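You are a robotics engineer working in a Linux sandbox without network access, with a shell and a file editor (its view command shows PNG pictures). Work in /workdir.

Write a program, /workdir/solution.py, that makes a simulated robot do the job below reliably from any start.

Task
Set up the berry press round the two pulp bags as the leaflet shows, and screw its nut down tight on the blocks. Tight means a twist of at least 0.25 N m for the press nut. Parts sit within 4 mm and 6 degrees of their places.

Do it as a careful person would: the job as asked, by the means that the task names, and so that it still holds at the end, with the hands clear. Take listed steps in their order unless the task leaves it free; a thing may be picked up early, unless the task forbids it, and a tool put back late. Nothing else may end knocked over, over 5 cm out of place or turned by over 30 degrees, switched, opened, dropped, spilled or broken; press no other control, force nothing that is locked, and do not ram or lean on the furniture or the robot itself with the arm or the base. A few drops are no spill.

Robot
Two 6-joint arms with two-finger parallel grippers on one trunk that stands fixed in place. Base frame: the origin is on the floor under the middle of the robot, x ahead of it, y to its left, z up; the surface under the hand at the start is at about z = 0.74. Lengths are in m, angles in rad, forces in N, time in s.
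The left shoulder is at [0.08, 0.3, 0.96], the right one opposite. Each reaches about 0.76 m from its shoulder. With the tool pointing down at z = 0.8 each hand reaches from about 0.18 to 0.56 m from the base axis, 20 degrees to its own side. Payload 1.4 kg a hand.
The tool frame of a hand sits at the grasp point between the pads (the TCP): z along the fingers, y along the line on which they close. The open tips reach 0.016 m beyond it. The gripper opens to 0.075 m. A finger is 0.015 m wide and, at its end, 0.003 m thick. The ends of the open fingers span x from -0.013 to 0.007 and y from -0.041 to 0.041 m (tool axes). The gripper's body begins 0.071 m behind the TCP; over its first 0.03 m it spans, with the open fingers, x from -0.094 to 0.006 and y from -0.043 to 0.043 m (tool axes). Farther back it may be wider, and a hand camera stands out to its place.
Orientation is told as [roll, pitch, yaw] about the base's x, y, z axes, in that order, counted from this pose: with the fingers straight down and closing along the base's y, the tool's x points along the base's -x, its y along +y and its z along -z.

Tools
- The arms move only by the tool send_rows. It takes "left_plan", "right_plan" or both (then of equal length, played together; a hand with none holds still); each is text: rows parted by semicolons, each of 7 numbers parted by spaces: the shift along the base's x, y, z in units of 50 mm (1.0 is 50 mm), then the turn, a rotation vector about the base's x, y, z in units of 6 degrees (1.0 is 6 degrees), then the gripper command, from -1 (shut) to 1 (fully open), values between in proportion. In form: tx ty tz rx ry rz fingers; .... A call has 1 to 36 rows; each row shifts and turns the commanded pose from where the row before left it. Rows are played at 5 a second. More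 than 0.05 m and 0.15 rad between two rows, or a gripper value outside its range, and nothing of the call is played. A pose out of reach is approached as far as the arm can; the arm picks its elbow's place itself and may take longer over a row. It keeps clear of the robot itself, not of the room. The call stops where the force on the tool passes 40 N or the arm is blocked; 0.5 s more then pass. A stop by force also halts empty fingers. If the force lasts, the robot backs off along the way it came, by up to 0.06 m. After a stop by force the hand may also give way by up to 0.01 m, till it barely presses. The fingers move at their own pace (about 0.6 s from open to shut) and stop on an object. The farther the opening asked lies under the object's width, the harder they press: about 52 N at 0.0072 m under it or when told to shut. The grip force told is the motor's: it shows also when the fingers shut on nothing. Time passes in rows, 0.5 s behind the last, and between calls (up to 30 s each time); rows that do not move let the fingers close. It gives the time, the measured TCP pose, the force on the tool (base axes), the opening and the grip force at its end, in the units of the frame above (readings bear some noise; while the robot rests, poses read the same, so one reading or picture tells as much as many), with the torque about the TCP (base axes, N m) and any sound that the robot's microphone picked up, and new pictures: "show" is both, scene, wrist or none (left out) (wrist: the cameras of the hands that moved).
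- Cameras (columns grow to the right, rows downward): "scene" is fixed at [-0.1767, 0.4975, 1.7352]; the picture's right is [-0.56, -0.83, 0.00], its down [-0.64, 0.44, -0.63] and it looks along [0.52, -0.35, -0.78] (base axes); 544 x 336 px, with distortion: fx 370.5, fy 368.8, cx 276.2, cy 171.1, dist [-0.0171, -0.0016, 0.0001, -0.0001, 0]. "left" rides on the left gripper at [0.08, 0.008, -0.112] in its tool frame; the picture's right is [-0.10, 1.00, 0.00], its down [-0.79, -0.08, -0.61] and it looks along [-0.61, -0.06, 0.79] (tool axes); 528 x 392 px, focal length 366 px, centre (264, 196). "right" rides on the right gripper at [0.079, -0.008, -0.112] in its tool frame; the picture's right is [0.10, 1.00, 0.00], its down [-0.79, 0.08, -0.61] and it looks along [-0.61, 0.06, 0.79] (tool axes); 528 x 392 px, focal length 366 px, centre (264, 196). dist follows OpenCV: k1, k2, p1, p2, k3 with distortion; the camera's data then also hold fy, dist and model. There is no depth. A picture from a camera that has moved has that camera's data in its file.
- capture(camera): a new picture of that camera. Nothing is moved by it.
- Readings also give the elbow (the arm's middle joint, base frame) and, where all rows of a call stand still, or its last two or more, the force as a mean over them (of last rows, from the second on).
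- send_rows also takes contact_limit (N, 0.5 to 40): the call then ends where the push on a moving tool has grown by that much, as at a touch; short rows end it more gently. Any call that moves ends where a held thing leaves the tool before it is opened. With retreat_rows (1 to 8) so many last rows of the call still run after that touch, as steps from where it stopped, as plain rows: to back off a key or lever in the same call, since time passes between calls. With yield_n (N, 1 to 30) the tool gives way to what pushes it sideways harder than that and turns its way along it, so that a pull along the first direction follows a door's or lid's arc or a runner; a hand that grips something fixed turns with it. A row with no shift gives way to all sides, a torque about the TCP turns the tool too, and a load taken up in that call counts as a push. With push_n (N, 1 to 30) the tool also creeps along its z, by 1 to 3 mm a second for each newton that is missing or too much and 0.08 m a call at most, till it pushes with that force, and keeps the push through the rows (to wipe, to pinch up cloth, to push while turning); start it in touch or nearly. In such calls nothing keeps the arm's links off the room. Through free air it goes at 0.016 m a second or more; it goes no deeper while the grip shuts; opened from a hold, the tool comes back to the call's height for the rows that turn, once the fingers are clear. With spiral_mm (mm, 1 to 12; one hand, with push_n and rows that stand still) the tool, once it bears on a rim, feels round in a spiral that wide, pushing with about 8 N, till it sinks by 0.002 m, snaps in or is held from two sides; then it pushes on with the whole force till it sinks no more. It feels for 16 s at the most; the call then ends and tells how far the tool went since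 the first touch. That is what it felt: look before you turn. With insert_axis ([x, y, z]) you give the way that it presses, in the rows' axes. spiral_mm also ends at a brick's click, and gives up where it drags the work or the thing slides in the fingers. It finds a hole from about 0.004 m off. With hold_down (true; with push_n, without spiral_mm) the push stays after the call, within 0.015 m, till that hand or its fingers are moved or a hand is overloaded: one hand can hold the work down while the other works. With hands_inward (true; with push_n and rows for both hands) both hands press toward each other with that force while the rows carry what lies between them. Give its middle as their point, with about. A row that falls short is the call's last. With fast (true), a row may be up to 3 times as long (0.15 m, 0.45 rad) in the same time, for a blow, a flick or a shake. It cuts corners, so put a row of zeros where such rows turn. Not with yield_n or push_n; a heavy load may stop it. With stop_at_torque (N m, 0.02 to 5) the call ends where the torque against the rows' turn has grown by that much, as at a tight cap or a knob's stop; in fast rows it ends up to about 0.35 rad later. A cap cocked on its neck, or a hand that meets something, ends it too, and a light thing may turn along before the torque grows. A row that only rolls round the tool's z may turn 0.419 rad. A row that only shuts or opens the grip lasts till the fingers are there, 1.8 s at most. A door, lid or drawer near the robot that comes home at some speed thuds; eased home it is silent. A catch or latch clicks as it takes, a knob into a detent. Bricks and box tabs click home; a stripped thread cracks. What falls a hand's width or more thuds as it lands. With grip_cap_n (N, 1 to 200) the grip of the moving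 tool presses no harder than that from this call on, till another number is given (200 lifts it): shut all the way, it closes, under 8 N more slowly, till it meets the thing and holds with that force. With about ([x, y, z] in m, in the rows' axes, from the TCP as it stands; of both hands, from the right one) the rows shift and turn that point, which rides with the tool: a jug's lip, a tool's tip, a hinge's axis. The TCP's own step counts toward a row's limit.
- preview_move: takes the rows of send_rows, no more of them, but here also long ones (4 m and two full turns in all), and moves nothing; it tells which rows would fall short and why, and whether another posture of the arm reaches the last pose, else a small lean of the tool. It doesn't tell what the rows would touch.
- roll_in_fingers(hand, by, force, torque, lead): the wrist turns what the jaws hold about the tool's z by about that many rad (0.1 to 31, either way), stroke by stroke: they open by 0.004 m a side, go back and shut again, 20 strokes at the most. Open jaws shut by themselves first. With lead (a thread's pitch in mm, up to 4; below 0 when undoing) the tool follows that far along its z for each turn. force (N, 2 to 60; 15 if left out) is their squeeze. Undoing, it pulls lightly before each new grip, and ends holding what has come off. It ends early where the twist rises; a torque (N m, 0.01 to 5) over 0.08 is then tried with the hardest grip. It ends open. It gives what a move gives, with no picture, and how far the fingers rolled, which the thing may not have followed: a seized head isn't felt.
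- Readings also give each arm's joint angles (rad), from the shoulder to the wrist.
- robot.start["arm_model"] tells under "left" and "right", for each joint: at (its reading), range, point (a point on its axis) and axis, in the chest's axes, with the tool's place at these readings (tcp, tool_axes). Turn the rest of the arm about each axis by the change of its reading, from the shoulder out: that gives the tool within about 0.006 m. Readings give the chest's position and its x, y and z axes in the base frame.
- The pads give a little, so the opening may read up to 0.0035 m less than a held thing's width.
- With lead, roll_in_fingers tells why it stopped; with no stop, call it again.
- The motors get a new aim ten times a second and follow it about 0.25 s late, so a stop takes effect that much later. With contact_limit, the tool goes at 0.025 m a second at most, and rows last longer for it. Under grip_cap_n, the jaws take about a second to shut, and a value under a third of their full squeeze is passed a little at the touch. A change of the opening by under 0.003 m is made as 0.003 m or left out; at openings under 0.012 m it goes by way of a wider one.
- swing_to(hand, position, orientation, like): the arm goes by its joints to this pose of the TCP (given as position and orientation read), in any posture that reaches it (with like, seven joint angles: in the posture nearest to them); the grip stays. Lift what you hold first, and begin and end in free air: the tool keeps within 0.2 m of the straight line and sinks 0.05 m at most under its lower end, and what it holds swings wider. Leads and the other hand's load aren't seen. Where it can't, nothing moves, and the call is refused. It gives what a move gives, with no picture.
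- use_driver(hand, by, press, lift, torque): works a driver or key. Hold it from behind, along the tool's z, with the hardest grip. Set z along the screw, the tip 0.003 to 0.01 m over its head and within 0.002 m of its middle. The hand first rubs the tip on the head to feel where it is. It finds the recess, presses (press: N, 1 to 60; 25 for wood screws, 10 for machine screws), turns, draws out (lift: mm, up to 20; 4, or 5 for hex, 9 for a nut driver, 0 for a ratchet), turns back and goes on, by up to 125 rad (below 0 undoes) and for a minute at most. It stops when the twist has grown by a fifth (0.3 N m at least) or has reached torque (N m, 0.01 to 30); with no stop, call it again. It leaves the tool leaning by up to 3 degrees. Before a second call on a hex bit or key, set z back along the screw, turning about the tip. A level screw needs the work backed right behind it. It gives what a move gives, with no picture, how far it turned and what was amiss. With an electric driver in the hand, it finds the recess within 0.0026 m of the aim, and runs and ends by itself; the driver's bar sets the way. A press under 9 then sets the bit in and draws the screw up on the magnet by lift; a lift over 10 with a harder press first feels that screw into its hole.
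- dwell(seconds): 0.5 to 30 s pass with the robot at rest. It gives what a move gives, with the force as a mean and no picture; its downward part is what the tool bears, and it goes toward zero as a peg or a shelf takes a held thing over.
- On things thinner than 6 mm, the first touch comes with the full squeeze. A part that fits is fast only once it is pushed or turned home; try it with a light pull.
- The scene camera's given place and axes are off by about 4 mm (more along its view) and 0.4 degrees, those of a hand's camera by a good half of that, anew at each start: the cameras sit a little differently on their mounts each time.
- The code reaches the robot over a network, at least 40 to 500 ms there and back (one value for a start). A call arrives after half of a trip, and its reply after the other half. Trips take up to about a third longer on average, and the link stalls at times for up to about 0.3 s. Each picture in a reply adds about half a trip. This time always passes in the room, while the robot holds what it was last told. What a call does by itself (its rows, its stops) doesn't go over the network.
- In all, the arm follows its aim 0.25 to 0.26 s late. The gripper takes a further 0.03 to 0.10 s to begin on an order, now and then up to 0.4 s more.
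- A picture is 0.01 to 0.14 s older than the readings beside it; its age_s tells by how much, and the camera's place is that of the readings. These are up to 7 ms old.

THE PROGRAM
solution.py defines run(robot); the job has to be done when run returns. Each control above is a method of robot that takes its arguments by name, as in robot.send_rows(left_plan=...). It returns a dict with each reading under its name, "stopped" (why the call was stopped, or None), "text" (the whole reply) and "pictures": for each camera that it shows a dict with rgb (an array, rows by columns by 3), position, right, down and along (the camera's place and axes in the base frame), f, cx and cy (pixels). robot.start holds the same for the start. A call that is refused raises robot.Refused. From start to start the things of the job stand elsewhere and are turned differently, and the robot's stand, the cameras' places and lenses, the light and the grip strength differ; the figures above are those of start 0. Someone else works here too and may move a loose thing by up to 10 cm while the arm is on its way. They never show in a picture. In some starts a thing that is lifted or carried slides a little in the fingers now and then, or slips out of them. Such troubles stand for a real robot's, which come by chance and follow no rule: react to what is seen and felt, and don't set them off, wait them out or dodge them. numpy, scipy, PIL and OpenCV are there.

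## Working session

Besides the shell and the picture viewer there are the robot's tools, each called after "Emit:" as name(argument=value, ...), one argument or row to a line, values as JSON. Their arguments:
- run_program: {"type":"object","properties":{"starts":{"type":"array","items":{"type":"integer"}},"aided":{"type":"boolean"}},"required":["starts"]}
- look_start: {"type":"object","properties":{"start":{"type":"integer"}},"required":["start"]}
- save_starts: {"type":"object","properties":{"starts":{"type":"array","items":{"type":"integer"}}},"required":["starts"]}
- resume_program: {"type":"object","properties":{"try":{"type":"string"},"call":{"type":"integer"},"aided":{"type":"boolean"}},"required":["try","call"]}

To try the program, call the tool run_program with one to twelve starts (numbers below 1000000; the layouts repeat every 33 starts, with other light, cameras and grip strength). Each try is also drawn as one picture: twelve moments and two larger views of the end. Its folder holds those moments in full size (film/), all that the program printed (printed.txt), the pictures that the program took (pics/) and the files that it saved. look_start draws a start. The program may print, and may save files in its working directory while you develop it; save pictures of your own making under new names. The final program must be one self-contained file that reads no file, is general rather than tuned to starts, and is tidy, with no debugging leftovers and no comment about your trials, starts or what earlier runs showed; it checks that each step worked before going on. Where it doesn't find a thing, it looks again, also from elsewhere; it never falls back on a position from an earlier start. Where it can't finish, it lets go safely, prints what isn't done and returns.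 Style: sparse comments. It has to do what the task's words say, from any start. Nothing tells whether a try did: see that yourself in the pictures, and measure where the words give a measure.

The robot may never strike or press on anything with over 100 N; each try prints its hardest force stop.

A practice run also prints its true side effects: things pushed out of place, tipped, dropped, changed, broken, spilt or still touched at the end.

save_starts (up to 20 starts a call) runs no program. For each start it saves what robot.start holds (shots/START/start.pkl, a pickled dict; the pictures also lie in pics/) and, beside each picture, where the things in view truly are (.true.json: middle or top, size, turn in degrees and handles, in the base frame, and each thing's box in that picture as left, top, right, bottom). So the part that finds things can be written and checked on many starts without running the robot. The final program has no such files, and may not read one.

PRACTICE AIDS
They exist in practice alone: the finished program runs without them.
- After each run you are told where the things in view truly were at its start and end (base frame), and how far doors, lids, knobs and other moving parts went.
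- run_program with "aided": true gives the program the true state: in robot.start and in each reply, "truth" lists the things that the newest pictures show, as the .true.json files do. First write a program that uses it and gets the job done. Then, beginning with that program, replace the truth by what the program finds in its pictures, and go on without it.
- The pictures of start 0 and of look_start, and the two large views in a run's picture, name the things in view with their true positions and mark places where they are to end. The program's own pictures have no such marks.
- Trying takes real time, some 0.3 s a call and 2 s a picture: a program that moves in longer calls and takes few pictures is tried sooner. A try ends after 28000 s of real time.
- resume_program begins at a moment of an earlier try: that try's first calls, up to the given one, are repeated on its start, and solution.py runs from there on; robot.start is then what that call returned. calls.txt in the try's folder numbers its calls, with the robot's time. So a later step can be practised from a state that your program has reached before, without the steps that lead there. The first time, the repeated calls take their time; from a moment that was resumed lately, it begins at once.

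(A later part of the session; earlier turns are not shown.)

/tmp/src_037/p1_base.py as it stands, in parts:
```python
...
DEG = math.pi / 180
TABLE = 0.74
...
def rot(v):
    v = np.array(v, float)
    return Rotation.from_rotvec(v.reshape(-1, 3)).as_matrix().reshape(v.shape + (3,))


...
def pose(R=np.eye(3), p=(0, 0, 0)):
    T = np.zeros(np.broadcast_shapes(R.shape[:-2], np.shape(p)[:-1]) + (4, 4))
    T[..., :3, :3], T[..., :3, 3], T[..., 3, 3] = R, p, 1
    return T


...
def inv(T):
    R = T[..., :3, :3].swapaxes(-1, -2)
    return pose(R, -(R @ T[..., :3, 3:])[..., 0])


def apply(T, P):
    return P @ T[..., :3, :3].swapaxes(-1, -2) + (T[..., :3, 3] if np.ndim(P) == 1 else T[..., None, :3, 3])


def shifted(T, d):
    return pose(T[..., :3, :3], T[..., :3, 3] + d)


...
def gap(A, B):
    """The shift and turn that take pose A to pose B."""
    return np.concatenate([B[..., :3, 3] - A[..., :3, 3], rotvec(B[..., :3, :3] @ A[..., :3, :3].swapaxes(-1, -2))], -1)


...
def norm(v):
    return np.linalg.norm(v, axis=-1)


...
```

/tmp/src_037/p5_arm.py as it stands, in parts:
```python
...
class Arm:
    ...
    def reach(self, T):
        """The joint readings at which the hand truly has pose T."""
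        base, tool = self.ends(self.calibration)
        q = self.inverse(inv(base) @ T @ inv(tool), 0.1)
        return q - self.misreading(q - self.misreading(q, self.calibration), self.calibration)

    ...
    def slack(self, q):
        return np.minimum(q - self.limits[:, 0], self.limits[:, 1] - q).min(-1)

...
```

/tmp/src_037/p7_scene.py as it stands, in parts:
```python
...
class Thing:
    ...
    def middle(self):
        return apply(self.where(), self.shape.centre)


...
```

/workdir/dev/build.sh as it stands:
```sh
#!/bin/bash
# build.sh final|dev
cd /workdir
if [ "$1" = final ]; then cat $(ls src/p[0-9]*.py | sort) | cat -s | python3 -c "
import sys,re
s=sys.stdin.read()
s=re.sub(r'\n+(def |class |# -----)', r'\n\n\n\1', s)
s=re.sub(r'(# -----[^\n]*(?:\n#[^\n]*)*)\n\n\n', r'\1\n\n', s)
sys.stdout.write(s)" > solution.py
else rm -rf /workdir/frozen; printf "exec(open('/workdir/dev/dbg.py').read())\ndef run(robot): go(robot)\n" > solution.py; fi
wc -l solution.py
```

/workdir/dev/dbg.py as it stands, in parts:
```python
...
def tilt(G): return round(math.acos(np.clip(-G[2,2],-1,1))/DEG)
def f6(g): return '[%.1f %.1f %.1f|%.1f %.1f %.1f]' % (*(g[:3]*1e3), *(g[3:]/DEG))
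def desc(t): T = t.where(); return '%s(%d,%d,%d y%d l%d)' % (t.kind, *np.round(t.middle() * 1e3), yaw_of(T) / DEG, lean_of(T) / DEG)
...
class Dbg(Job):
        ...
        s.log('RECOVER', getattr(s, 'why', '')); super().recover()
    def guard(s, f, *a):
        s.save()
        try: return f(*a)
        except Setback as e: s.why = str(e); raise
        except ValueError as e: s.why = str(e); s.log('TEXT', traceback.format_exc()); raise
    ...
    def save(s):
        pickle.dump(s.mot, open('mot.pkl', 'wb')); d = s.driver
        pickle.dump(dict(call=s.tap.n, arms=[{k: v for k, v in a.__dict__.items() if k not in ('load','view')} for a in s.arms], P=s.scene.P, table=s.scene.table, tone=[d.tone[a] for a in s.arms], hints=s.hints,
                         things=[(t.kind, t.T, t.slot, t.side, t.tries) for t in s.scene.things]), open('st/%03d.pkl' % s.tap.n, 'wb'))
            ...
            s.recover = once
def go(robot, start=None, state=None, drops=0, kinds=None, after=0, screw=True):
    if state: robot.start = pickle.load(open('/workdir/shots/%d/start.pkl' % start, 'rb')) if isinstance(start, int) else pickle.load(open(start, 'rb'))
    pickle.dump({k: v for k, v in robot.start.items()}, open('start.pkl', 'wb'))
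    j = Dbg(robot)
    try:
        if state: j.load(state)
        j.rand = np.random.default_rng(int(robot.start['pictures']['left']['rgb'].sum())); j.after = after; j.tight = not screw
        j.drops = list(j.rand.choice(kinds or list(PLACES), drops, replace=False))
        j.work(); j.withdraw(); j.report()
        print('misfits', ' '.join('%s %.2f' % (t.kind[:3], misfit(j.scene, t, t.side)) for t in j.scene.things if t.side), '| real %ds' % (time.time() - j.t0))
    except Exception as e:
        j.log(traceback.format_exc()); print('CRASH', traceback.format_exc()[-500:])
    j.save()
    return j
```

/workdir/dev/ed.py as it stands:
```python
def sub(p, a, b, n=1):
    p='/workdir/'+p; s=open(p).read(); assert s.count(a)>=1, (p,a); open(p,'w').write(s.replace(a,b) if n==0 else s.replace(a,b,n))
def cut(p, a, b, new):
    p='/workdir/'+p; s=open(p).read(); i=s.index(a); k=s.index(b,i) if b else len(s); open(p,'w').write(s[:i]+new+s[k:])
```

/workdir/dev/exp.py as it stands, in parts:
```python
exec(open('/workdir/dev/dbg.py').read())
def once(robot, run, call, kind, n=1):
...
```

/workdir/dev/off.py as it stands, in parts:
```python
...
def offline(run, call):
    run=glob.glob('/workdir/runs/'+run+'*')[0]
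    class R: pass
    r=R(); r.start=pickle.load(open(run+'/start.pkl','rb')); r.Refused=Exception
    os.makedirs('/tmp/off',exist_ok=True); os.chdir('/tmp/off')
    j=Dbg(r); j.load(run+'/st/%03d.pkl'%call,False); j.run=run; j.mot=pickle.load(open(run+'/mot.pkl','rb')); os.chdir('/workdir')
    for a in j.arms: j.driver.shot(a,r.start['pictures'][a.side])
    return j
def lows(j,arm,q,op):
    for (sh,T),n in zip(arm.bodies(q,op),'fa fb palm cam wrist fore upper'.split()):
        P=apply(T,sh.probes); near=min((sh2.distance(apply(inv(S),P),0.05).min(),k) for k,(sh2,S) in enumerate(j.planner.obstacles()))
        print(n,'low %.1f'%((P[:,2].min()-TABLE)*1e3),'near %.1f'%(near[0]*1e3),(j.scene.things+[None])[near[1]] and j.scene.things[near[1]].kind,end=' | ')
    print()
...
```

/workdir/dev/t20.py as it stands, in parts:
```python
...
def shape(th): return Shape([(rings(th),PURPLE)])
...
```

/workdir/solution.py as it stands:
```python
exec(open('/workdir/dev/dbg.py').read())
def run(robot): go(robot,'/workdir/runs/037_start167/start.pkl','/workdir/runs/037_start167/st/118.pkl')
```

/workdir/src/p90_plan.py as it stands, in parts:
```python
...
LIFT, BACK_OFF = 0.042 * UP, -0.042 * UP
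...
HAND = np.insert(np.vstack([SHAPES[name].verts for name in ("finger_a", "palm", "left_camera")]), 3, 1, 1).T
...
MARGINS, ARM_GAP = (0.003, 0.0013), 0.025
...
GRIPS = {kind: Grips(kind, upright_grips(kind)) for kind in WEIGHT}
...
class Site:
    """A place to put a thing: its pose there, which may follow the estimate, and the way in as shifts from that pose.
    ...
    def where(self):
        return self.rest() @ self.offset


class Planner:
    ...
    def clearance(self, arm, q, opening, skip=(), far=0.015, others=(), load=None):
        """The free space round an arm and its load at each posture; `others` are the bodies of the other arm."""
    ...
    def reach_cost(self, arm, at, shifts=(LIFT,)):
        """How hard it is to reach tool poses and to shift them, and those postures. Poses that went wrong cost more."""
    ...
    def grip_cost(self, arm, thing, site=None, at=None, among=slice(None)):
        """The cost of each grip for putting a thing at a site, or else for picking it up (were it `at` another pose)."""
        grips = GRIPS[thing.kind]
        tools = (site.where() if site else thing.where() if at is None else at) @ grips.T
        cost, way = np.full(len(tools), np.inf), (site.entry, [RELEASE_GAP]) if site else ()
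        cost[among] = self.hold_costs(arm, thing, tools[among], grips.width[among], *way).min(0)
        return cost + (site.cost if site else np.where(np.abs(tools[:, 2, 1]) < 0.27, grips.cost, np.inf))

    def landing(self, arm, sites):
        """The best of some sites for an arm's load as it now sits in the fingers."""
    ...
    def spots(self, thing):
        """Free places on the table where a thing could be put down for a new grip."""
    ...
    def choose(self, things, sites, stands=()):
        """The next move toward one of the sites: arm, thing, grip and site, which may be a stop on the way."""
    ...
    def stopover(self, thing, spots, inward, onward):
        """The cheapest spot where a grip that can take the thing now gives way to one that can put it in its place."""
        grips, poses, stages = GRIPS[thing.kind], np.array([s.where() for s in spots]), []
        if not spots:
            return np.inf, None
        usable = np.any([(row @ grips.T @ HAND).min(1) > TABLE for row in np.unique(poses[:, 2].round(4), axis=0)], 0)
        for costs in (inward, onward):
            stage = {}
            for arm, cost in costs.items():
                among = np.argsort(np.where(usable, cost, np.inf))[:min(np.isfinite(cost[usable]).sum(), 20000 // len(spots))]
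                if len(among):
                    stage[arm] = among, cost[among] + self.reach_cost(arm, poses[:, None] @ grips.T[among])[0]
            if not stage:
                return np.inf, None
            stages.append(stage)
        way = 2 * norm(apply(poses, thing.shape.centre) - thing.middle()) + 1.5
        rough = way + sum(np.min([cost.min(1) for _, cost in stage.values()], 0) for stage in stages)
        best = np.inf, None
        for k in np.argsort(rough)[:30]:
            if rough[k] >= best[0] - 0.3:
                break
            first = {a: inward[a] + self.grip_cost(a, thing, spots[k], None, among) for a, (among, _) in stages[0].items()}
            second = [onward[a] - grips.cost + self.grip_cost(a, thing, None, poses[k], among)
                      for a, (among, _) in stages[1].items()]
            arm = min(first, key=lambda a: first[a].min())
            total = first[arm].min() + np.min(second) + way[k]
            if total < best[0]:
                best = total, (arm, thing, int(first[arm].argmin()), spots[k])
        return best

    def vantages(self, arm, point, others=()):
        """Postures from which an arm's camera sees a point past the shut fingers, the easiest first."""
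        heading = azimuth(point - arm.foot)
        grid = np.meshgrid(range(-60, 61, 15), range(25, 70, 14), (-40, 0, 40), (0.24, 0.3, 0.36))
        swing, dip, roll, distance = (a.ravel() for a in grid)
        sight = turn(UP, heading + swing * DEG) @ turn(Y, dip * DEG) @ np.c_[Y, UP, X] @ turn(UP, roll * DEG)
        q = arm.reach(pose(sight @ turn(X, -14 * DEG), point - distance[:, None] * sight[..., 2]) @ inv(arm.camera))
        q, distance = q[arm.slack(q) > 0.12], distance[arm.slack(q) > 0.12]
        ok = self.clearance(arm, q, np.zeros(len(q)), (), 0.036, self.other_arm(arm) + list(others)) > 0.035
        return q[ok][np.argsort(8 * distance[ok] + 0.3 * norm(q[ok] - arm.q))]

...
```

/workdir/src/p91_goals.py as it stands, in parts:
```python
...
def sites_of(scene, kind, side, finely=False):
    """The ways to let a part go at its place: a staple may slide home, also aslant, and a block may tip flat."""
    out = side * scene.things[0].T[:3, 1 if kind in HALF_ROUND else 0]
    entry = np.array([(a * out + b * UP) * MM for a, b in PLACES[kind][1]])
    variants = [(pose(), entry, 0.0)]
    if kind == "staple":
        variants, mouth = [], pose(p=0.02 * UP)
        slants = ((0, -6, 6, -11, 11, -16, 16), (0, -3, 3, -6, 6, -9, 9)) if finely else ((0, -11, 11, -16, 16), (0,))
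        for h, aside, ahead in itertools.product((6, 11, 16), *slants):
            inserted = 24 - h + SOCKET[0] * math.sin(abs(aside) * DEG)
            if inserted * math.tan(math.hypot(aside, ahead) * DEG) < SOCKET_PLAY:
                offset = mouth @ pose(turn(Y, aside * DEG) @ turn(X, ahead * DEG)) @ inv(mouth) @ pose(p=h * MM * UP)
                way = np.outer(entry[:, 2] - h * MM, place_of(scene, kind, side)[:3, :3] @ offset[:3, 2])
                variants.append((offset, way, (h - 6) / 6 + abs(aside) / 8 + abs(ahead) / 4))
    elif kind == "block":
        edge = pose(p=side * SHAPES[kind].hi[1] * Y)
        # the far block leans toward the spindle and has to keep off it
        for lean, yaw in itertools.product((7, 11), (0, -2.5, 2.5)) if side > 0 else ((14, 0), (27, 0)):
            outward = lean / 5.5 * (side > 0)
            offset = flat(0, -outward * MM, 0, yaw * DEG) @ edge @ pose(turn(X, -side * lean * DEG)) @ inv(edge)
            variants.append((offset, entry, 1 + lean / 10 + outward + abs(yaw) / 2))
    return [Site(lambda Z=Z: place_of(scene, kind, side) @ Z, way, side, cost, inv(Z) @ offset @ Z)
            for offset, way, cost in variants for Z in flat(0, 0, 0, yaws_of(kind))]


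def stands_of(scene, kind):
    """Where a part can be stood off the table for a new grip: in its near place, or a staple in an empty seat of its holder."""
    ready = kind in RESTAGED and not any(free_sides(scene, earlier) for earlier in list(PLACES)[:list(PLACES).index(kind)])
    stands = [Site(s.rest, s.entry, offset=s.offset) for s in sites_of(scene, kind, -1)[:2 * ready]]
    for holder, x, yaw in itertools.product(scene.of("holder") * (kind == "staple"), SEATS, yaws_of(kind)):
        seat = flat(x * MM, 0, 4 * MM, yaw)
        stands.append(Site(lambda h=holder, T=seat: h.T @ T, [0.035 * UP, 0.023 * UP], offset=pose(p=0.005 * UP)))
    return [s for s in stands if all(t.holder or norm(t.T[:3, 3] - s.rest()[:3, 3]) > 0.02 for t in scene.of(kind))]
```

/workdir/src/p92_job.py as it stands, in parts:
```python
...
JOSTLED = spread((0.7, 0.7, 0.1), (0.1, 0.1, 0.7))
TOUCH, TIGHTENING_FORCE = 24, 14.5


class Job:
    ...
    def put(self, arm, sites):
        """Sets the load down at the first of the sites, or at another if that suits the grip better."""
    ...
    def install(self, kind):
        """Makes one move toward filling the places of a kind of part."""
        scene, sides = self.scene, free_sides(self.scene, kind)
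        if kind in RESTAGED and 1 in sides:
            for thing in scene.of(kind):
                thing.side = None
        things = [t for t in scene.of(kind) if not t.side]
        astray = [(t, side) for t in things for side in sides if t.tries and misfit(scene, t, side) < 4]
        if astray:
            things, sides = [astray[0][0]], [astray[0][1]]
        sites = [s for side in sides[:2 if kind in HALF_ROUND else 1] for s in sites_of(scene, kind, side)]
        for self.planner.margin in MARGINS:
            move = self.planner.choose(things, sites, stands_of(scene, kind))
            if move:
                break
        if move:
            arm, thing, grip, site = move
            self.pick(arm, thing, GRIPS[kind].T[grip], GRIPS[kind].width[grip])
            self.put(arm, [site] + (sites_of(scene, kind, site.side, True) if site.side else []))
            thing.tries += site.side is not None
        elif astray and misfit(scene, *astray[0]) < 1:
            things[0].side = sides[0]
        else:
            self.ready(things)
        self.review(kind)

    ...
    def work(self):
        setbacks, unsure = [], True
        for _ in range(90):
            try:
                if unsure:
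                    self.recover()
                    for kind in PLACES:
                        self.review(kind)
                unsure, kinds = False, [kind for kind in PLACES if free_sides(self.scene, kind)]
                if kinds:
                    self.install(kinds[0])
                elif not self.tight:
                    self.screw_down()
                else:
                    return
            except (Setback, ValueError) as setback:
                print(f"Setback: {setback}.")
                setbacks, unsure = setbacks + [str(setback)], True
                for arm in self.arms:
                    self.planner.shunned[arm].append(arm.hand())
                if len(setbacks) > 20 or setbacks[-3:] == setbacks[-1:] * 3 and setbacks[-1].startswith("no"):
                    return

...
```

View /workdir/runs/041_start167/film.png

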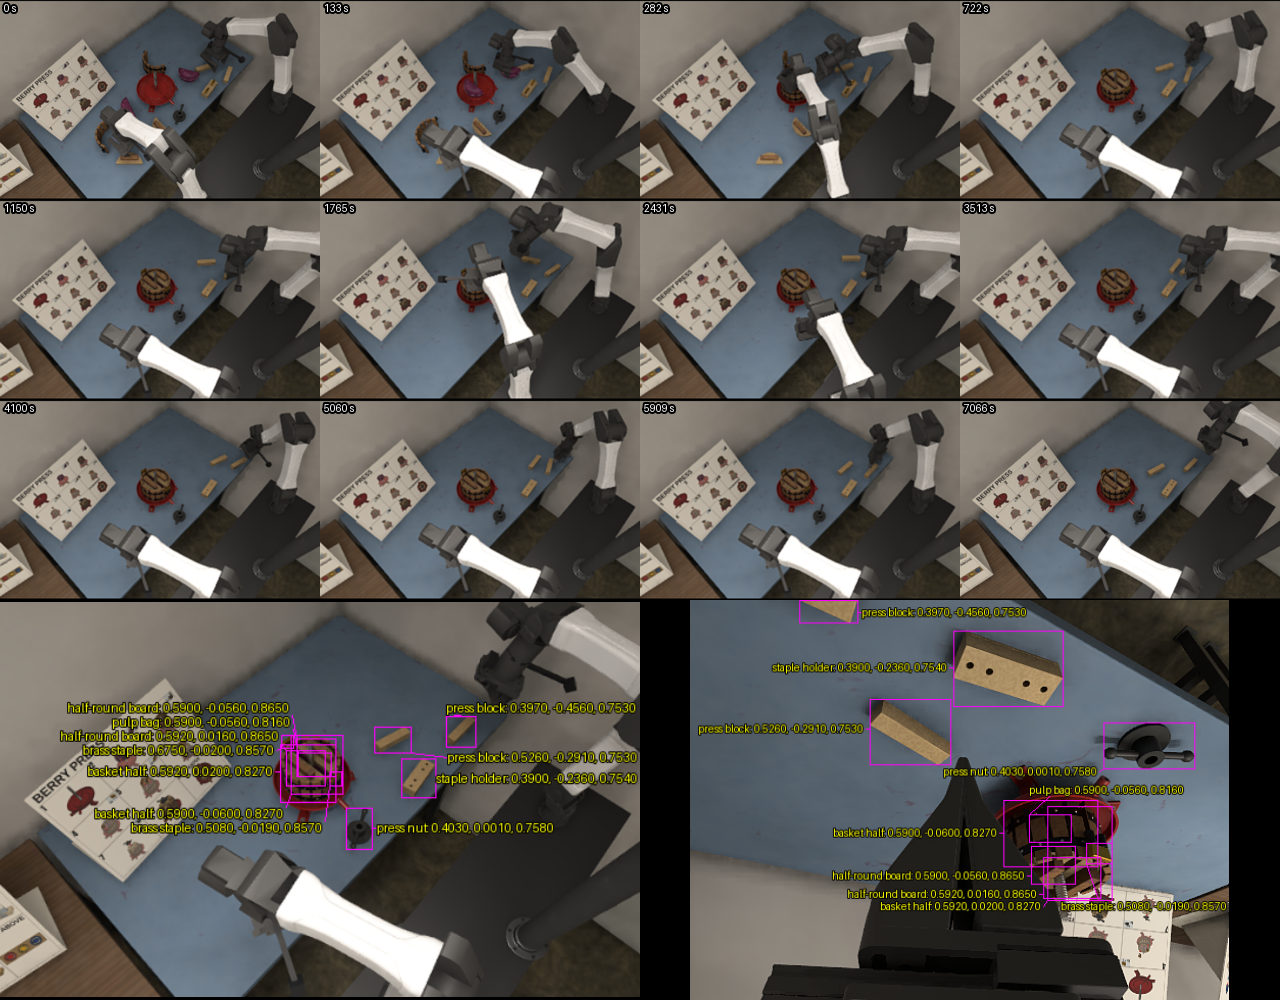

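```bash
cd /workdir && export OMP_NUM_THREADS=1 OPENBLAS_NUM_THREADS=1 && dev/build.sh dev && ls runs/041_start167/st | head -12 && cat > dev/t27.py <<'EOF'
exec(open('/workdir/dev/off.py').read())
j=offline('041_start167',200); sc,pl=j.scene,j.planner; G=GRIPS['block']
print(' '.join(map(desc,sc.things)))
tl=np.array([tilt(g) for g in G.T])
for pl.margin in MARGINS:
  for arm in j.arms:
    print(arm.side, pl.margin)
    for t in sc.of('block'):
        pk=pl.grip_cost(arm,t); print(' pick',desc(t),int(np.isfinite(pk).sum()))
    for s in sites_of(sc,'block',1)[::2]:
        c=pl.grip_cost(arm,t,s)-s.cost; print('  site %.1f'%s.cost,f6(gap(pose(),s.offset)),{int(a):round(float(c[tl==a].min()),1) for a in np.unique(tl) if np.isfinite(c[tl==a].min())})
arm=j.arms[1]
for arm in j.arms:
  for s in sites_of(sc,'block',1)[::2]:
    tools=s.where()@G.T; rc,q=pl.reach_cost(arm,tools,s.entry); ok=np.flatnonzero(np.isfinite(rc))
    if not len(ok): print(arm.side,s.cost,'no reach'); continue
    cl=np.min([pl.clearance(arm,qq[ok],np.full(len(ok),0.0336),[t]) for qq in q],0); g=ok[cl.argmax()]
    print(arm.side,'%.1f'%s.cost,len(ok),'best clear %.1f'%(cl.max()*1e3),np.round(G.T[g][:3,3]*1e3),tl[g],end=' '); lows(j,arm,q[0][g],0.0336)
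EOF
timeout 500 python3 dev/t27.py; for r in runs/*start{2,35,101,134,200}; do echo $r; grep -E "PICK block|PUT block|RESULT block" $r/log.txt 2>/dev/null| sed -E 's/ +/ /g' | cut -c1-120; done
```

```text
2 solution.py
1004.pkl
1020.pkl
1036.pkl
1052.pkl
1068.pkl
1083.pkl
1099.pkl
1115.pkl
1131.pkl
1147.pkl
1163.pkl
1179.pkl
press(594,-21,836 y0 l0) leaflet(877,309,873 y-80 l0) bag(600,14,816 y91 l0) bag(598,-56,816 y-89 l0) holder(396,-236,754 y-82 l0) board(601,15,865 y90 l0) board(599,-57,865 y-89 l0) block(377,-388,753 y-70 l0) block(508,-337,753 y-115 l1) nut(412,0,758 y-65 l0) staple(683,-21,856 y-94 l0) staple(516,-18,857 y-90 l1) half(599,-62,828 y-90 l0) half(600,20,827 y89 l0)
left 0.003
 pick block(377,-388,753 y-70 l0) 0
 pick block(508,-337,753 y-115 l1) 0
  site 0.0 [0.0 0.0 0.0|0.0 0.0 0.0] {}
  site 3.0 [0.0 -1.2 1.6|-7.0 0.0 0.0] {}
  site 4.2 [0.0 -1.2 1.6|-7.0 0.2 -2.5] {}
  site 4.2 [-0.0 -1.2 1.6|-7.0 -0.2 2.5] {77: 0.5, 84: 0.8}
  site 4.1 [0.0 -1.8 2.4|-11.0 0.0 0.0] {77: 0.6, 84: 1.2}
  site 5.3 [0.0 -1.8 2.4|-11.0 0.2 -2.5] {}
  site 5.3 [-0.0 -1.8 2.4|-11.0 -0.2 2.5] {70: 0.5, 77: 0.5, 84: 0.8}
right 0.003
 pick block(377,-388,753 y-70 l0) 366
 pick block(508,-337,753 y-115 l1) 489
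  site 0.0 [0.0 0.0 0.0|0.0 0.0 0.0] {}
  site 3.0 [0.0 -1.2 1.6|-7.0 0.0 0.0] {77: 1.2}
  site 4.2 [0.0 -1.2 1.6|-7.0 0.2 -2.5] {70: 0.9, 77: 0.8}
  site 4.2 [-0.0 -1.2 1.6|-7.0 -0.2 2.5] {}
  site 4.1 [0.0 -1.8 2.4|-11.0 0.0 0.0] {77: 0.9}
  site 5.3 [0.0 -1.8 2.4|-11.0 0.2 -2.5] {56: 0.9, 63: 0.4, 70: 0.4, 77: 0.8}
  site 5.3 [-0.0 -1.8 2.4|-11.0 -0.2 2.5] {}
left 0.0013
 pick block(377,-388,753 y-70 l0) 0
 pick block(508,-337,753 y-115 l1) 0
  site 0.0 [0.0 0.0 0.0|0.0 0.0 0.0] {}
  site 3.0 [0.0 -1.2 1.6|-7.0 0.0 0.0] {84: 6.5}
  site 4.2 [0.0 -1.2 1.6|-7.0 0.2 -2.5] {}
  site 4.2 [-0.0 -1.2 1.6|-7.0 -0.2 2.5] {77: 0.5, 84: 0.8}
  site 4.1 [0.0 -1.8 2.4|-11.0 0.0 0.0] {77: 0.6, 84: 1.2}
  site 5.3 [0.0 -1.8 2.4|-11.0 0.2 -2.5] {}
  site 5.3 [-0.0 -1.8 2.4|-11.0 -0.2 2.5] {70: 0.5, 77: 0.5, 84: 0.8}
right 0.0013
 pick block(377,-388,753 y-70 l0) 384
 pick block(508,-337,753 y-115 l1) 500
  site 0.0 [0.0 0.0 0.0|0.0 0.0 0.0] {}
  site 3.0 [0.0 -1.2 1.6|-7.0 0.0 0.0] {77: 1.2}
  site 4.2 [0.0 -1.2 1.6|-7.0 0.2 -2.5] {70: 0.9, 77: 0.8}
  site 4.2 [-0.0 -1.2 1.6|-7.0 -0.2 2.5] {}
  site 4.1 [0.0 -1.8 2.4|-11.0 0.0 0.0] {77: 0.9}
  site 5.3 [0.0 -1.8 2.4|-11.0 0.2 -2.5] {56: 0.9, 63: 0.4, 70: 0.4, 77: 0.8}
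  site 5.3 [-0.0 -1.8 2.4|-11.0 -0.2 2.5] {}
left 0.0 4 best clear 0.5 [14.  0. 20.] 84 fa low 153.7 near 13.9 board | fb low 153.8 near 0.5 press | palm low 164.2 near 31.7 half | cam low 71.9 near 39.5 press | wrist low 205.3 near 50.0 press | fore low 222.0 near 50.0 press | upper low 169.9 near 20.4 None | 
left 3.0 6 best clear 1.4 [23.  0. 14.] 84 fa low 151.3 near 10.6 board | fb low 147.2 near 1.4 press | palm low 154.5 near 29.3 half | cam low 66.8 near 43.8 press | wrist low 200.1 near 50.0 press | fore low 217.5 near 50.0 press | upper low 168.8 near 19.6 None | 
left 4.222727272727273 no reach
left 4.2 24 best clear 10.8 [41.  0. 20.] 84 fa low 157.2 near 14.7 board | fb low 153.2 near 10.8 board | palm low 160.4 near 46.1 half | cam low 72.8 near 50.0 press | wrist low 205.2 near 50.0 press | fore low 222.9 near 50.0 press | upper low 167.6 near 18.0 None | 
left 4.1 20 best clear 10.3 [40.  0. 22.] 77 fa low 159.2 near 16.6 board | fb low 152.8 near 10.3 board | palm low 168.3 near 50.0 press | cam low 92.2 near 50.0 press | wrist low 238.9 near 50.0 press | fore low 260.9 near 50.0 press | upper low 167.8 near 18.4 None | 
left 5.3 2 best clear 0.4 [ 5.  0. 20.] 84 fa low 159.2 near 20.3 board | fb low 152.8 near 0.4 press | palm low 158.0 near 24.4 half | cam low 73.8 near 37.4 press | wrist low 206.2 near 50.0 press | fore low 223.2 near 50.0 press | upper low 169.3 near 20.1 None | 
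left 5.3 32 best clear 10.4 [41.  0. 20.] 84 fa low 159.2 near 16.6 board | fb low 152.8 near 10.4 board | palm low 158.0 near 45.3 half | cam low 73.8 near 50.0 press | wrist low 204.6 near 50.0 press | fore low 222.2 near 50.0 press | upper low 167.3 near 17.5 None | 
right 0.0 no reach
right 3.0 8 best clear 8.6 [-31.   0.  22.] 77 fa low 153.2 near 8.6 press | fb low 157.2 near 16.1 board | palm low 171.1 near 46.6 half | cam low 91.9 near 50.0 press | wrist low 242.8 near 50.0 press | fore low 269.8 near 50.0 press | upper low 167.5 near 17.7 None | 
right 4.2 20 best clear 10.6 [-40.   0.  22.] 77 fa low 153.2 near 10.6 board | fb low 157.3 near 14.5 board | palm low 171.1 near 50.0 press | cam low 92.0 near 50.0 press | wrist low 243.9 near 50.0 press | fore low 267.0 near 50.0 press | upper low 166.4 near 17.0 None | 
right 4.222727272727273 no reach
right 4.1 12 best clear 10.2 [-40.   0.  22.] 77 fa low 152.8 near 10.2 board | fb low 159.2 near 16.4 board | palm low 168.6 near 50.0 press | cam low 92.8 near 50.0 press | wrist low 243.1 near 50.0 press | fore low 269.3 near 50.0 press | upper low 166.7 near 16.7 None | 
right 5.3 58 best clear 12.3 [-46.   0.  27.] 63 fa low 114.1 near 20.0 board | fb low 111.0 near 12.3 half | palm low 112.6 near 50.0 press | cam low 209.3 near 50.0 press | wrist low 188.5 near 50.0 press | fore low 235.1 near 50.0 press | upper low 168.2 near 18.9 None | 
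right 5.35 no reach
runs/010_start2
runs/023_start35
runs/035_start101
c291 1289s PICK block(378,-387,753 y-70 l0) right grip [23. 0. 27.] tilt 7 width 25.6
c297 1318s PUT block 1 [ 0.621 -0.021 0.889] cost 3.7
c312 1393s PUT block None [ 0.475 -0.127 0.74 ] cost 0.0
c326 1448s RESULT block [-0.1 0.7 -0.3|-0.0 -0.4 -0.2] stop
c336 1504s PICK block(475,-126,753 y-73 l0) right grip [30. 0. 29.] tilt 28 width 25.6
c344 1539s PUT block 1 [ 0.621 -0.02 0.889] cost 3.7
c366 1612s PUT block None [ 0.467 -0.104 0.74 ] cost 0.0
c379 1660s RESULT block [-1.4 -1.7 -0.0|-0.2 -1.2 -0.3] stop
c389 1708s PICK block(509,-336,753 y-115 l1) right grip [33. 0. 27.] tilt 28 width 25.6
c395 1735s PUT block 1 [ 0.621 -0.02 0.889] cost 3.7
c408 1787s PUT block None [ 0.506 -0.239 0.74 ] cost 0.0
c423 1832s RESULT block [1.4 -0.4 -0.4|-0.2 -0.9 -0.4] stop
c433 1877s PICK block(465,-106,753 y-104 l1) right grip [29. 0. 28.] tilt 42 width 25.6
c439 1907s PUT block 1 [ 0.621 -0.02 0.889] cost 3.7
c455 1968s PUT block None [0.473 0.121 0.74 ] cost 0.0
c470 2053s RESULT block [0.9 0.3 0.4|0.0 -0.2 0.1] stop
c480 2096s PICK block(474,121,753 y-97 l0) left grip [-29. 0. 28.] tilt 42 width 25.6
c487 2124s PUT block 1 [ 0.621 -0.02 0.889] cost 3.7
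c502 2181s PUT block None [0.498 0.139 0.74 ] cost 0.0
c514 2223s RESULT block [2.7 -1.1 -0.2|-0.4 -0.6 -0.2] stop
c524 2259s PICK block(501,138,753 y-103 l0) left grip [-32. 0. 27.] tilt 21 width 25.6
c532 2283s PUT block 1 [ 0.621 -0.02 0.889] cost 3.7
c554 2353s PUT block None [0.515 0.192 0.74 ] cost 0.0
c567 2392s RESULT block [2.3 -0.5 -0.4|-0.4 -1.1 -0.1] stop
c577 2434s PICK block(507,-239,753 y-87 l0) right grip [-34. 0. 28.] tilt 42 width 25.6
c583 2456s PUT block 1 [ 0.621 -0.02 0.889] cost 3.7
c591 2493s PUT block None [ 0.48 -0.156 0.74 ] cost 0.0
c605 2532s RESULT block [1.4 -0.0 -0.0|-0.3 -1.3 1.0] stop
c615 2582s PICK block(517,191,753 y-104 l1) left grip [-34. 0. 26.] tilt 35 width 25.6
c622 2609s PUT block 1 [ 0.621 -0.02 0.889] cost 3.7
c635 2671s PUT block None [0.486 0.09 0.74 ] cost 0.0
c647 2723s RESULT block [1.8 -1.4 -0.1|-0.5 -1.5 0.2] stop
c657 2779s PICK block(480,-156,753 y-106 l0) right grip [48. 0. 29.] tilt 21 width 25.6
c664 2816s PUT block 1 [ 0.621 -0.02 0.889] cost 3.7
c672 2865s PUT block None [ 0.5 -0.144 0.74 ] cost 0.0
c689 2925s RESULT block [3.7 1.5 0.1|0.1 -0.8 -0.1] stop
c699 2985s PICK block(503,-143,753 y-68 l1) right grip [32. 0. 27.] tilt 14 width 25.6
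c708 3030s PUT block 1 [ 0.621 -0.02 0.889] cost 3.7
c716 3083s PUT block None [ 0.443 -0.129 0.74 ] cost 0.0
c730 3134s RESULT block [0.6 0.3 -0.1|0.3 -0.2 0.5] stop
c740 3187s PICK block(443,-129,753 y-64 l0) right grip [35. 0. 25.] tilt 42 width 25.6
c749 3228s PUT block 1 [ 0.621 -0.02 0.889] cost 3.7
c757 3278s PUT block None [ 0.479 -0.108 0.74 ] cost 0.0
c771 3331s RESULT block [2.9 -1.0 -0.4|0.6 -0.5 0.4] stop
c781 3387s PICK block(487,88,753 y-105 l1) left grip [-30. 0. 26.] tilt 56 width 25.6
c788 3428s PUT block 1 [ 0.621 -0.02 0.889] cost 3.7
runs/036_start134
runs/033_start200
```

```bash
cd /workdir && export OMP_NUM_THREADS=1 OPENBLAS_NUM_THREADS=1 && grep -n "block" src/p3_shapes.py; grep -n "def press_solids" -A14 src/p3_shapes.py; cat > dev/t28.py <<'EOF'
exec(open('/workdir/dev/off.py').read())
j=offline('041_start167',200); sc,pl=j.scene,j.planner; G=GRIPS['block']
tl=np.array([tilt(g) for g in G.T]); show=lambda c:{int(a):round(float(c[tl==a].min()),1) for a in np.unique(tl) if np.isfinite(c[tl==a].min())}
st=stands_of(sc,'block'); print(len(st)); t=sc.of('block')[1]
print([np.round(a.calibration[:6]*1e3,1) for a in j.arms])
for arm in j.arms:
    print(arm.side)
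    print(' table',show(pl.grip_cost(arm,t)))
    print(' put near',show(pl.grip_cost(arm,t,st[0])))
    print(' pick near',show(pl.grip_cost(arm,t,None,st[0].where())))
    for s in sites_of(sc,'block',-1)[2::2]: print(' put near lean',s.cost,show(pl.grip_cost(arm,t,s)))
    on=np.min([pl.grip_cost(arm,t,s) for s in sites_of(sc,'block',1)],0)
    print(' pick near+far',show(on+pl.grip_cost(arm,t,None,st[0].where())))
    print(' table+near',show(pl.grip_cost(arm,t)+np.min([pl.grip_cost(arm,t,s) for s in st],0)))
    print(' table+far',show(pl.grip_cost(arm,t)+on))
EOF
timeout 500 python3 dev/t28.py; cat runs/036_start134/printed.txt; cat runs/033_start200/printed.txt
```

```text
101:    nut=nut_solids(), block=[(box(-54.8, 54.8, -12.8, 12.8, 0.5, 25.8), WOOD)], holder=holder_solids(False),
19:def press_solids():
20-    yield lathe([(97.2, 34.2), (105.1, 54), (100.9, 54), (100.7, FLOOR)], 48), RED
21-    yield lathe([(63.8, FLOOR), (63.8, PLATFORM)], 40), RED
22-    yield box(-81.5, 81.5, -1.2, 1.2, FLOOR, 47.8), RED
23-    yield lathe([(7.5, PLATFORM), (7.5, SPINDLE_TOP - 4), (5.6, SPINDLE_TOP)], 16), STEEL
24-    yield moved(lathe([(7.8, 0), (7.8, 24.7)], 16), (-103.8, 0, 38.8), (0, -106, 0)), RED
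25-    for a in (0, 120, 240):
26-        yield moved(box(78, 121.1, -13.9, 13.9, 0, 6.4), degrees=(0, 0, a)), RED
27-        yield moved(box(78, 88.4, -10.9, 10.9, 6.4, 34.2), degrees=(0, 0, a)), RED
28-
29-
30-def bag_solids():
31-    profile, middle = [(0.5, 0.737), (4.3, 0.9), (13.7, 0.98), (31, 1), (48.2, 0.98), (57.7, 0.9), (61.7, 0.737)], 36.7 * X
32-    yield np.array([(segment(62.4, 10, z) - middle) * (scale, scale, 1) + middle for z, scale in profile]), PURPLE
33-
2
[array([ -2.7,   2. ,   0.5,   5.4, -11.4,   2. ]), array([-0.1, -1. , -0.1, -5.5, -9.8, -1.7])]
left
 table {}
 put near {42: 1.8, 49: 0.5, 56: 0.6, 63: 0.4, 70: 0.3, 77: 0.6, 84: 1.1}
 pick near {49: 2.9, 56: 3.0, 63: 3.8, 70: 3.0, 77: 3.8, 84: 4.8}
 put near lean 2.4 {14: 2.9, 21: 2.9, 28: 2.8, 35: 2.7, 42: 2.5, 49: 2.5, 56: 2.5, 63: 2.5, 70: 2.6, 77: 2.8, 84: 3.1}
 put near lean 3.7 {0: 4.6, 7: 4.1, 14: 3.7, 21: 3.7, 28: 3.8, 35: 3.8, 42: 3.9, 49: 3.8, 56: 3.8, 63: 3.8, 70: 3.8, 77: 3.9, 84: 4.3}
 pick near+far {70: 9.2, 77: 8.8, 84: 10.1}
 table+near {}
 table+far {}
right
 table {0: 0.4, 7: 0.4, 14: 0.5, 21: 0.6, 28: 0.7, 35: 0.9, 42: 1.1, 49: 1.4, 56: 2.1}
 put near {42: 0.4, 49: 0.2, 56: 0.1, 63: 0.1, 70: 0.5, 77: 0.9}
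 pick near {49: 2.5, 56: 2.5, 63: 2.9, 70: 3.2, 77: 4.1}
 put near lean 2.4 {0: 3.3, 7: 2.8, 14: 2.7, 21: 2.6, 28: 2.6, 35: 2.6, 42: 2.6, 49: 2.5, 56: 2.5, 63: 2.5, 70: 2.7, 77: 3.1}
 put near lean 3.7 {0: 3.9, 7: 3.8, 14: 3.8, 21: 3.8, 28: 3.8, 35: 3.8, 42: 3.8, 49: 3.7, 56: 3.8, 63: 3.8, 70: 3.9, 77: 4.2, 84: 5.2}
 pick near+far {56: 8.9, 63: 8.9, 70: 9.0, 77: 8.6}
 table+near {42: 4.1}
 table+far {}
Setback: the half slipped from the left hand.
Setback: the half slipped from the right hand.
Setback: the staple can't be put down with this grip.
Setback: the right arm was stopped.
Setback: the staple slipped from the right hand.
Setback: not found: staple.
Setback: not found: staple.
Setback: not found: staple.
Not done: a staple is not in its place; a staple is not in its place; a board is not in its place; a board is not in its place; a block is not in its place; a block is not in its place; a nut is not in its place; the nut is not tight.
misfits bag 0.86 bag 0.75 hal 0.43 hal 0.48 | real 2697s
Setback: the right arm was stopped.
Setback: the bag slipped from the right hand.
drop half(596,329,830 y29 l1)
Setback: the half slipped.
drop staple(565,-108,927 y93 l6)
Setback: the staple slipped.
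Setback: the staple can't be put down with this grip.
Setback: the staple can't be put down with this grip.
Setback: the staple is not where it was put.
Setback: the right arm was stopped.
Setback: the staple slipped from the right hand.
Setback: the staple can't be put down with this grip.
Setback: the staple can't be put down with this grip.
Setback: the staple can't be put down with this grip.
Setback: the staple can't be put down with this grip.
Setback: the staple can't be put down with this grip.
Setback: the staple can't be put down with this grip.
Not done: a staple is not in its place; a staple is not in its place; a board is not in its place; a board is not in its place; a block is not in its place; a block is not in its place; a nut is not in its place; the nut is not tight.
misfits bag 0.67 bag 0.54 hal 0.56 hal 0.41 | real 2544s
```

```bash
cd /workdir && export OMP_NUM_THREADS=1 OPENBLAS_NUM_THREADS=1 && cat > dev/t29.py <<'EOF'
exec(open('/workdir/dev/off.py').read())
j=offline('041_start167',200); sc,pl=j.scene,j.planner; G=GRIPS['block']
tl=np.array([tilt(g) for g in G.T]); show=lambda c:{int(a):round(float(c[tl==a].min()),1) for a in np.unique(tl) if np.isfinite(c[tl==a].min())}
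st=stands_of(sc,'block'); sites=sites_of(sc,'block',1); arm=j.arms[1]
for t in sc.of('block'):
    print(desc(t),[show(pl.grip_cost(arm,t)+pl.grip_cost(arm,t,s)) for s in st])
    onward={a:np.min([pl.grip_cost(a,t,s) for s in sites],0)+G.cost for a in j.arms}
    r=pl.stopover(t,st,{a:pl.grip_cost(a,t) for a in j.arms},onward); print(r[0])
t0=time.time(); print(pl.choose(sc.of('block'),sites,st),time.time()-t0)
EOF
timeout 500 python3 dev/t29.py; sed -n '/^c200 /,/^c216 /p' runs/041_start167/log.txt | cut -c1-150 | head -20
```

```text
block(377,-388,753 y-70 l0) [{}, {42: 6.3}]
inf
block(508,-337,753 y-115 l1) [{42: 4.1}, {}]
inf
None 1.88234543800354
c200 433s   see lr board n199 e0.74 c0.96 [0.6 -0.1 -0.1|-0.0 -0.4 -0.1] 
c200 433s RESULT board [0.4 -0.2 -0.0|-0.0 -0.4 0.1] misfit 0.11
c200 437s SHOVE block(377,-388,753 y-70 l0)
c201 448s   move l 2 [0.5 1.8 2.2|0.6 -0.0 0.3] F [4. 0. 2.] op 26.6
c202 453s   move r 1 [-3.5 3.7 -0.7|0.2 0.1 -0.0] F [ 3. -1. -1.] op 0.0
c202 453s   see r block n150 e0.71 c0.91 [-0.9 -1.2 -0.1|-0.2 0.6 -0.2] 
c203 455s   move r 4 [-2.7 1.9 0.1|0.0 0.1 0.1] F [-5.  2.  1.] op 0.0
c204 457s   move r 4 [-1.3 0.4 -0.2|0.0 -0.0 -0.1] F [-5.  1.  1.] op 0.0
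c205 459s   move r 4 [-0.1 -0.2 -0.3|-0.1 -0.3 -0.2] F [1. 0. 2.] op 0.0
c206 461s   move r 1 [-1.0 0.4 -0.4|-0.0 -0.1 -0.0] F [ 2.  0. -0.] op 0.0
c207 466s   move r 9 [-0.8 -0.2 -1.1|-0.2 -0.1 0.1] F [ 3. -1. -2.] op 0.0
c208 467s   move r 4 [-1.3 0.4 -0.8|0.0 0.0 0.1] F [ 1. -1. -4.] op 0.0
c209 470s   move r 4 [-1.5 0.3 -1.2|0.0 -0.0 -0.1] F [ 0. -1. -3.] op 0.0
c209 470s SHOVED True block(367,-388,753 y-87 l0)
c209 470s FORGET block(367,-388,753 y-87 l0)
c209 470s SURVEY
c210 475s   move r 1 [0.9 -1.1 -0.8|0.2 0.0 0.2] F [ 0.  1. -2.] op 0.0
c216 506s     trial block [ 359. -391.  753.] y-86 l0 0.82
```

```bash
cd /workdir && export OMP_NUM_THREADS=1 OPENBLAS_NUM_THREADS=1 && head -12 src/p1_base.py && cat > /tmp/e2.py <<'EOF'
exec(open('/workdir/dev/ed.py').read())
sub('src/p91_goals.py','''        for lean, yaw in itertools.product((7, 11), (0, -2.5, 2.5)) if side > 0 else ((14, 0), (27, 0)):
''','''        yaws = (0, -1.3, 1.3, -2.5, 2.5, -3.3, 3.3, -4.1, 4.1) if finely else (0, -2.5, 2.5)
        for lean, yaw in itertools.product((3, 7, 11), yaws) if side > 0 else ((14, 0), (27, 0)):
''')
sub('src/p91_goals.py','''    stands = [Site(s.rest, s.entry, offset=s.offset) for s in sites_of(scene, kind, -1)[:2 * ready]]
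''','''    stands = [Site(s.rest, s.entry, None, s.cost, s.offset) for s in sites_of(scene, kind, -1)[:6 * ready]]
''')
cut('src/p90_plan.py','        grips, poses, stages = GRIPS[thing.kind]','    def vantages(','''        if not spots:
            return np.inf, None
        grips, stages = GRIPS[thing.kind], []
        releases, rests = np.array([(spot.where(), spot.rest()) for spot in spots]).swapaxes(0, 1)
        usable = np.any([(row @ grips.T @ HAND).min(1) > TABLE for row in np.unique(rests[:, 2].round(4), axis=0)], 0)
        for costs, poses, shifts in ((inward, releases, ()), (onward, rests, [LIFT])):
            stage = {}
            for arm, cost in costs.items():
                among = np.argsort(np.where(usable, cost, np.inf))[:min(np.isfinite(cost[usable]).sum(), 20000 // len(spots))]
                if len(among):
                    stage[arm] = among, cost[among] + self.reach_cost(arm, poses[:, None] @ grips.T[among], shifts)[0]
            if not stage:
                return np.inf, None
            stages.append(stage)
        way = 2 * norm(apply(rests, thing.shape.centre) - thing.middle()) + 1.5
        rough = way + [spot.cost for spot in spots]
        rough += sum(np.min([cost.min(1) for _, cost in stage.values()], 0) for stage in stages)
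        best = np.inf, None
        for k in np.argsort(rough)[:30]:
            if rough[k] >= best[0] - 0.3:
                break
            first = {a: inward[a] + self.grip_cost(a, thing, spots[k], None, among) for a, (among, _) in stages[0].items()}
            second = [onward[a] - grips.cost + self.grip_cost(a, thing, None, rests[k], among)
                      for a, (among, _) in stages[1].items()]
            arm = min(first, key=lambda a: first[a].min())
            total = first[arm].min() + np.min(second) + way[k]
            if total < best[0]:
                best = total, (arm, thing, int(first[arm].argmin()), spots[k])
        return best

''')
sub('src/p92_job.py','''            self.put(arm, [site] + (sites_of(scene, kind, site.side, True) if site.side else []))
''','''            others = sites_of(scene, kind, site.side, True) if site.side else stands
            self.put(arm, [site] + [s for s in others if norm(s.rest()[:3, 3] - site.rest()[:3, 3]) < 0.01])
''')
sub('src/p92_job.py','''        for self.planner.margin in MARGINS:
            move = self.planner.choose(things, sites, stands_of(scene, kind))
''','''        stands = stands_of(scene, kind)
        for self.planner.margin in MARGINS:
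            move = self.planner.choose(things, sites, stands)
''')
EOF
python3 /tmp/e2.py; cat > dev/t30.py <<'EOF'
exec(open('/workdir/dev/off.py').read())
j=offline('041_start167',200); sc,pl=j.scene,j.planner; G=GRIPS['block']
tl=np.array([tilt(g) for g in G.T]); st=stands_of(sc,'block'); sites=sites_of(sc,'block',1); fine=sites_of(sc,'block',1,True)
t0=time.time(); mv=pl.choose(sc.of('block'),sites,st); print(mv[0].side,tl[mv[2]],mv[3].side,mv[3].cost,time.time()-t0)
t=mv[1]; t.T=mv[3].rest()
t0=time.time(); mv=pl.choose(sc.of('block'),sites,stands_of(sc,'block')); print(mv[0].side,tl[mv[2]],G.T[mv[2]][:3,3]*1e3,mv[3].side,mv[3].cost,f6(gap(pose(),mv[3].offset)),time.time()-t0)
arm=mv[0]; g=G.T[mv[2]]; T0=t.T
for e in [(0,0,0),(0,-5,0),(0,5,0),(0,-10,0),(0,10,0),(2,0,0),(-2,0,0),(0,0,2),(0,0,-2),(2,0,2),(-2,0,-2),(2,0,-2),(-2,0,2)]:
    t.T=pose(rot(np.array(e)*DEG))@inv(g); t.holder=arm; arm.load=t; arm.opening=0.0254; arm.q=arm.reach(shifted(T0@g,LIFT))
    s=pl.landing(arm,fine)
    if s is None: print(e,None); continue
    q=arm.reach(s.where()@inv(t.T))
    print(e,tilt(inv(t.T)),'cost %.1f'%s.cost,f6(gap(pose(),s.offset)),'slack %.2f'%arm.slack(q),'clear %.1f'%(pl.clearance(arm,q[None],0.034,[t])[0]*1e3))
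EOF
timeout 500 python3 dev/t30.py; for r in runs/03[5-7]*; do [ -f $r/log.txt ] && grep -E "PICK|SHOVE " $r/log.txt | sed -E 's/.*(PICK|SHOVE) ([a-z]+)\(.*/\2/' | sort | uniq -c | sort -rn | head -1 | tr '\n' ' '; done
```

```text
"""Sets up the berry press as its leaflet shows, and screws the nut down.

Models of the parts are matched to the edges in the wrist pictures. One Kalman filter keeps the parts' poses
and the arms' calibration, and every grip and path is chosen by checking reach and clearance against them.
"""
import itertools
import math

import cv2
import numpy as np
from scipy.linalg import block_diag
from scipy.ndimage import gaussian_filter
right 7 None 2.4 3.9630305767059326
left 77 [-49.348   0.     21.899] 1 3.0954545454545457 [0.0 0.5 0.7|3.0 0.1 2.5] 1.7355127334594727
(0, 0, 0) 77 cost 3.1 [0.0 0.5 0.7|3.0 0.1 2.5] slack 0.13 clear 11.0
(0, -5, 0) 72 cost 4.2 [0.0 1.2 1.6|7.0 0.2 2.5] slack 0.22 clear 9.5
(0, 5, 0) 82 cost 2.5 [0.0 0.5 0.7|3.0 0.0 1.3] slack 0.05 clear 12.3
(0, -10, 0) 67 cost 5.3 [0.0 1.8 2.4|11.0 0.2 2.5] slack 0.29 clear 8.1
(0, 10, 0) 87 cost 3.9 [0.0 0.5 0.7|3.0 0.1 4.1] slack 0.06 clear 13.7
(2, 0, 0) 77 cost 2.5 [0.0 0.5 0.7|3.0 0.0 1.3] slack 0.14 clear 11.0
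(-2, 0, 0) 77 cost 3.9 [0.0 0.5 0.7|3.0 0.1 4.1] slack 0.13 clear 11.2
(0, 0, 2) 77 cost 3.1 [0.0 0.5 0.7|3.0 0.1 2.5] slack 0.13 clear 11.6
(0, 0, -2) 77 cost 3.1 [0.0 0.5 0.7|3.0 0.1 2.5] slack 0.13 clear 10.5
(2, 0, 2) 77 cost 2.5 [0.0 0.5 0.7|3.0 0.0 1.3] slack 0.14 clear 11.5
(-2, 0, -2) 77 cost 3.9 [0.0 0.5 0.7|3.0 0.1 4.1] slack 0.13 clear 10.6
(2, 0, -2) 77 cost 1.8 [-0.0 0.5 0.7|3.0 0.0 0.0] slack 0.12 clear 10.4
(-2, 0, 2) 77 cost 3.9 [0.0 0.5 0.7|3.0 0.1 4.1] slack 0.12 clear 11.8
     12 block       4 block       4 block       3 bag       5 half       3 staple      13 bag       4 bag       3 staple       3 staple      10 block      10 bag       4 bag       8 half       4 board       4 bag      11 bag       5 bag       4 block       5 bag       7 bag      10 bag       4 half       5 bag       4 block       3 bag       3 staple       4 bag       3 board       8 half       2 half       4 block       3 staple       4 board       4 board       6 staple 
```

```bash
cd /workdir && cat > /tmp/e3.py <<'EOF'
exec(open('/workdir/dev/ed.py').read())
sub('src/p92_job.py','''        setbacks, unsure = [], True
        for _ in range(90):
''','''        setbacks, moves, unsure = [], [], True
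        while all(moves.count(move) < MOST_MOVES.get(move, 16) for move in moves):
''')
sub('src/p92_job.py','''                if kinds:
                    self.install(kinds[0])
''','''                moves.append(kinds[0] if kinds else "stroke")
                if kinds:
                    self.install(kinds[0])
''')
sub('src/p92_job.py','''TOUCH, TIGHTENING_FORCE = 24, 14.5
''','''TOUCH, TIGHTENING_FORCE = 24, 14.5
MOST_MOVES = dict(bag=20, half=16, staple=16, board=14, block=16, nut=12, stroke=40)
''')
sub('src/p92_job.py','MOST_MOVES.get(move, 16)','MOST_MOVES[move]')
sub('dev/dbg.py','''    def guard(s, f, *a):
        s.save()
''','''    def guard(s, f, *a):
        s.save()
        if time.time() - s.t0 > getattr(s, 'limit', 2700): raise RuntimeError('dev time limit')
''')
sub('dev/dbg.py','''after=0, screw=True):''','''after=0, screw=True, limit=2700):''')
sub('dev/dbg.py','''    j = Dbg(robot)
    try:''','''    j = Dbg(robot); j.limit = limit
    try:''')
EOF
python3 /tmp/e3.py; grep -c STROKE runs/037*/log.txt | tr '\n' ' '; sed -n '/def work/,/def withdraw/p' src/p92_job.py; cat > solution.py <<'EOF'
exec(open('/workdir/dev/dbg.py').read())
def run(robot): go(robot,'/workdir/runs/037_start167/start.pkl','/workdir/runs/041_start167/st/200.pkl',limit=800)
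EOF
head -3 runs/041_start167/calls.txt | cut -c1-150; sed -n '196,204p' runs/041_start167/calls.txt | cut -c1-120
```

```text
runs/037_start145/log.txt:14 runs/037_start146/log.txt:14 runs/037_start147/log.txt:14 runs/037_start148/log.txt:15 runs/037_start149/log.txt:13 runs/037_start150/log.txt:14 runs/037_start151/log.txt:0 runs/037_start155/log.txt:14 runs/037_start156/log.txt:14 runs/037_start157/log.txt:14 runs/037_start160/log.txt:14 runs/037_start167/log.txt:0     def work(self):
        setbacks, moves, unsure = [], [], True
        while all(moves.count(move) < MOST_MOVES[move] for move in moves):
            try:
                if unsure:
                    self.recover()
                    for kind in PLACES:
                        self.review(kind)
                unsure, kinds = False, [kind for kind in PLACES if free_sides(self.scene, kind)]
                moves.append(kinds[0] if kinds else "stroke")
                if kinds:
                    self.install(kinds[0])
                elif not self.tight:
                    self.screw_down()
                else:
                    return
            except (Setback, ValueError) as setback:
                print(f"Setback: {setback}.")
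                setbacks, unsure = setbacks + [str(setback)], True
                for arm in self.arms:
                    self.planner.shunned[arm].append(arm.hand())
                if len(setbacks) > 20 or setbacks[-3:] == setbacks[-1:] * 3 and setbacks[-1].startswith("no"):
                    return

    def withdraw(self):
1 3.0 s send_rows
2 7.8 s send_rows
3 11.4 s send_rows
196 696.3 s capture
197 699.0 s send_rows
198 700.8 s send_rows
199 703.8 s send_rows
200 704.6 s capture
201 715.9 s send_rows
202 721.7 s send_rows
203 724.1 s send_rows
204 725.9 s send_rows
```

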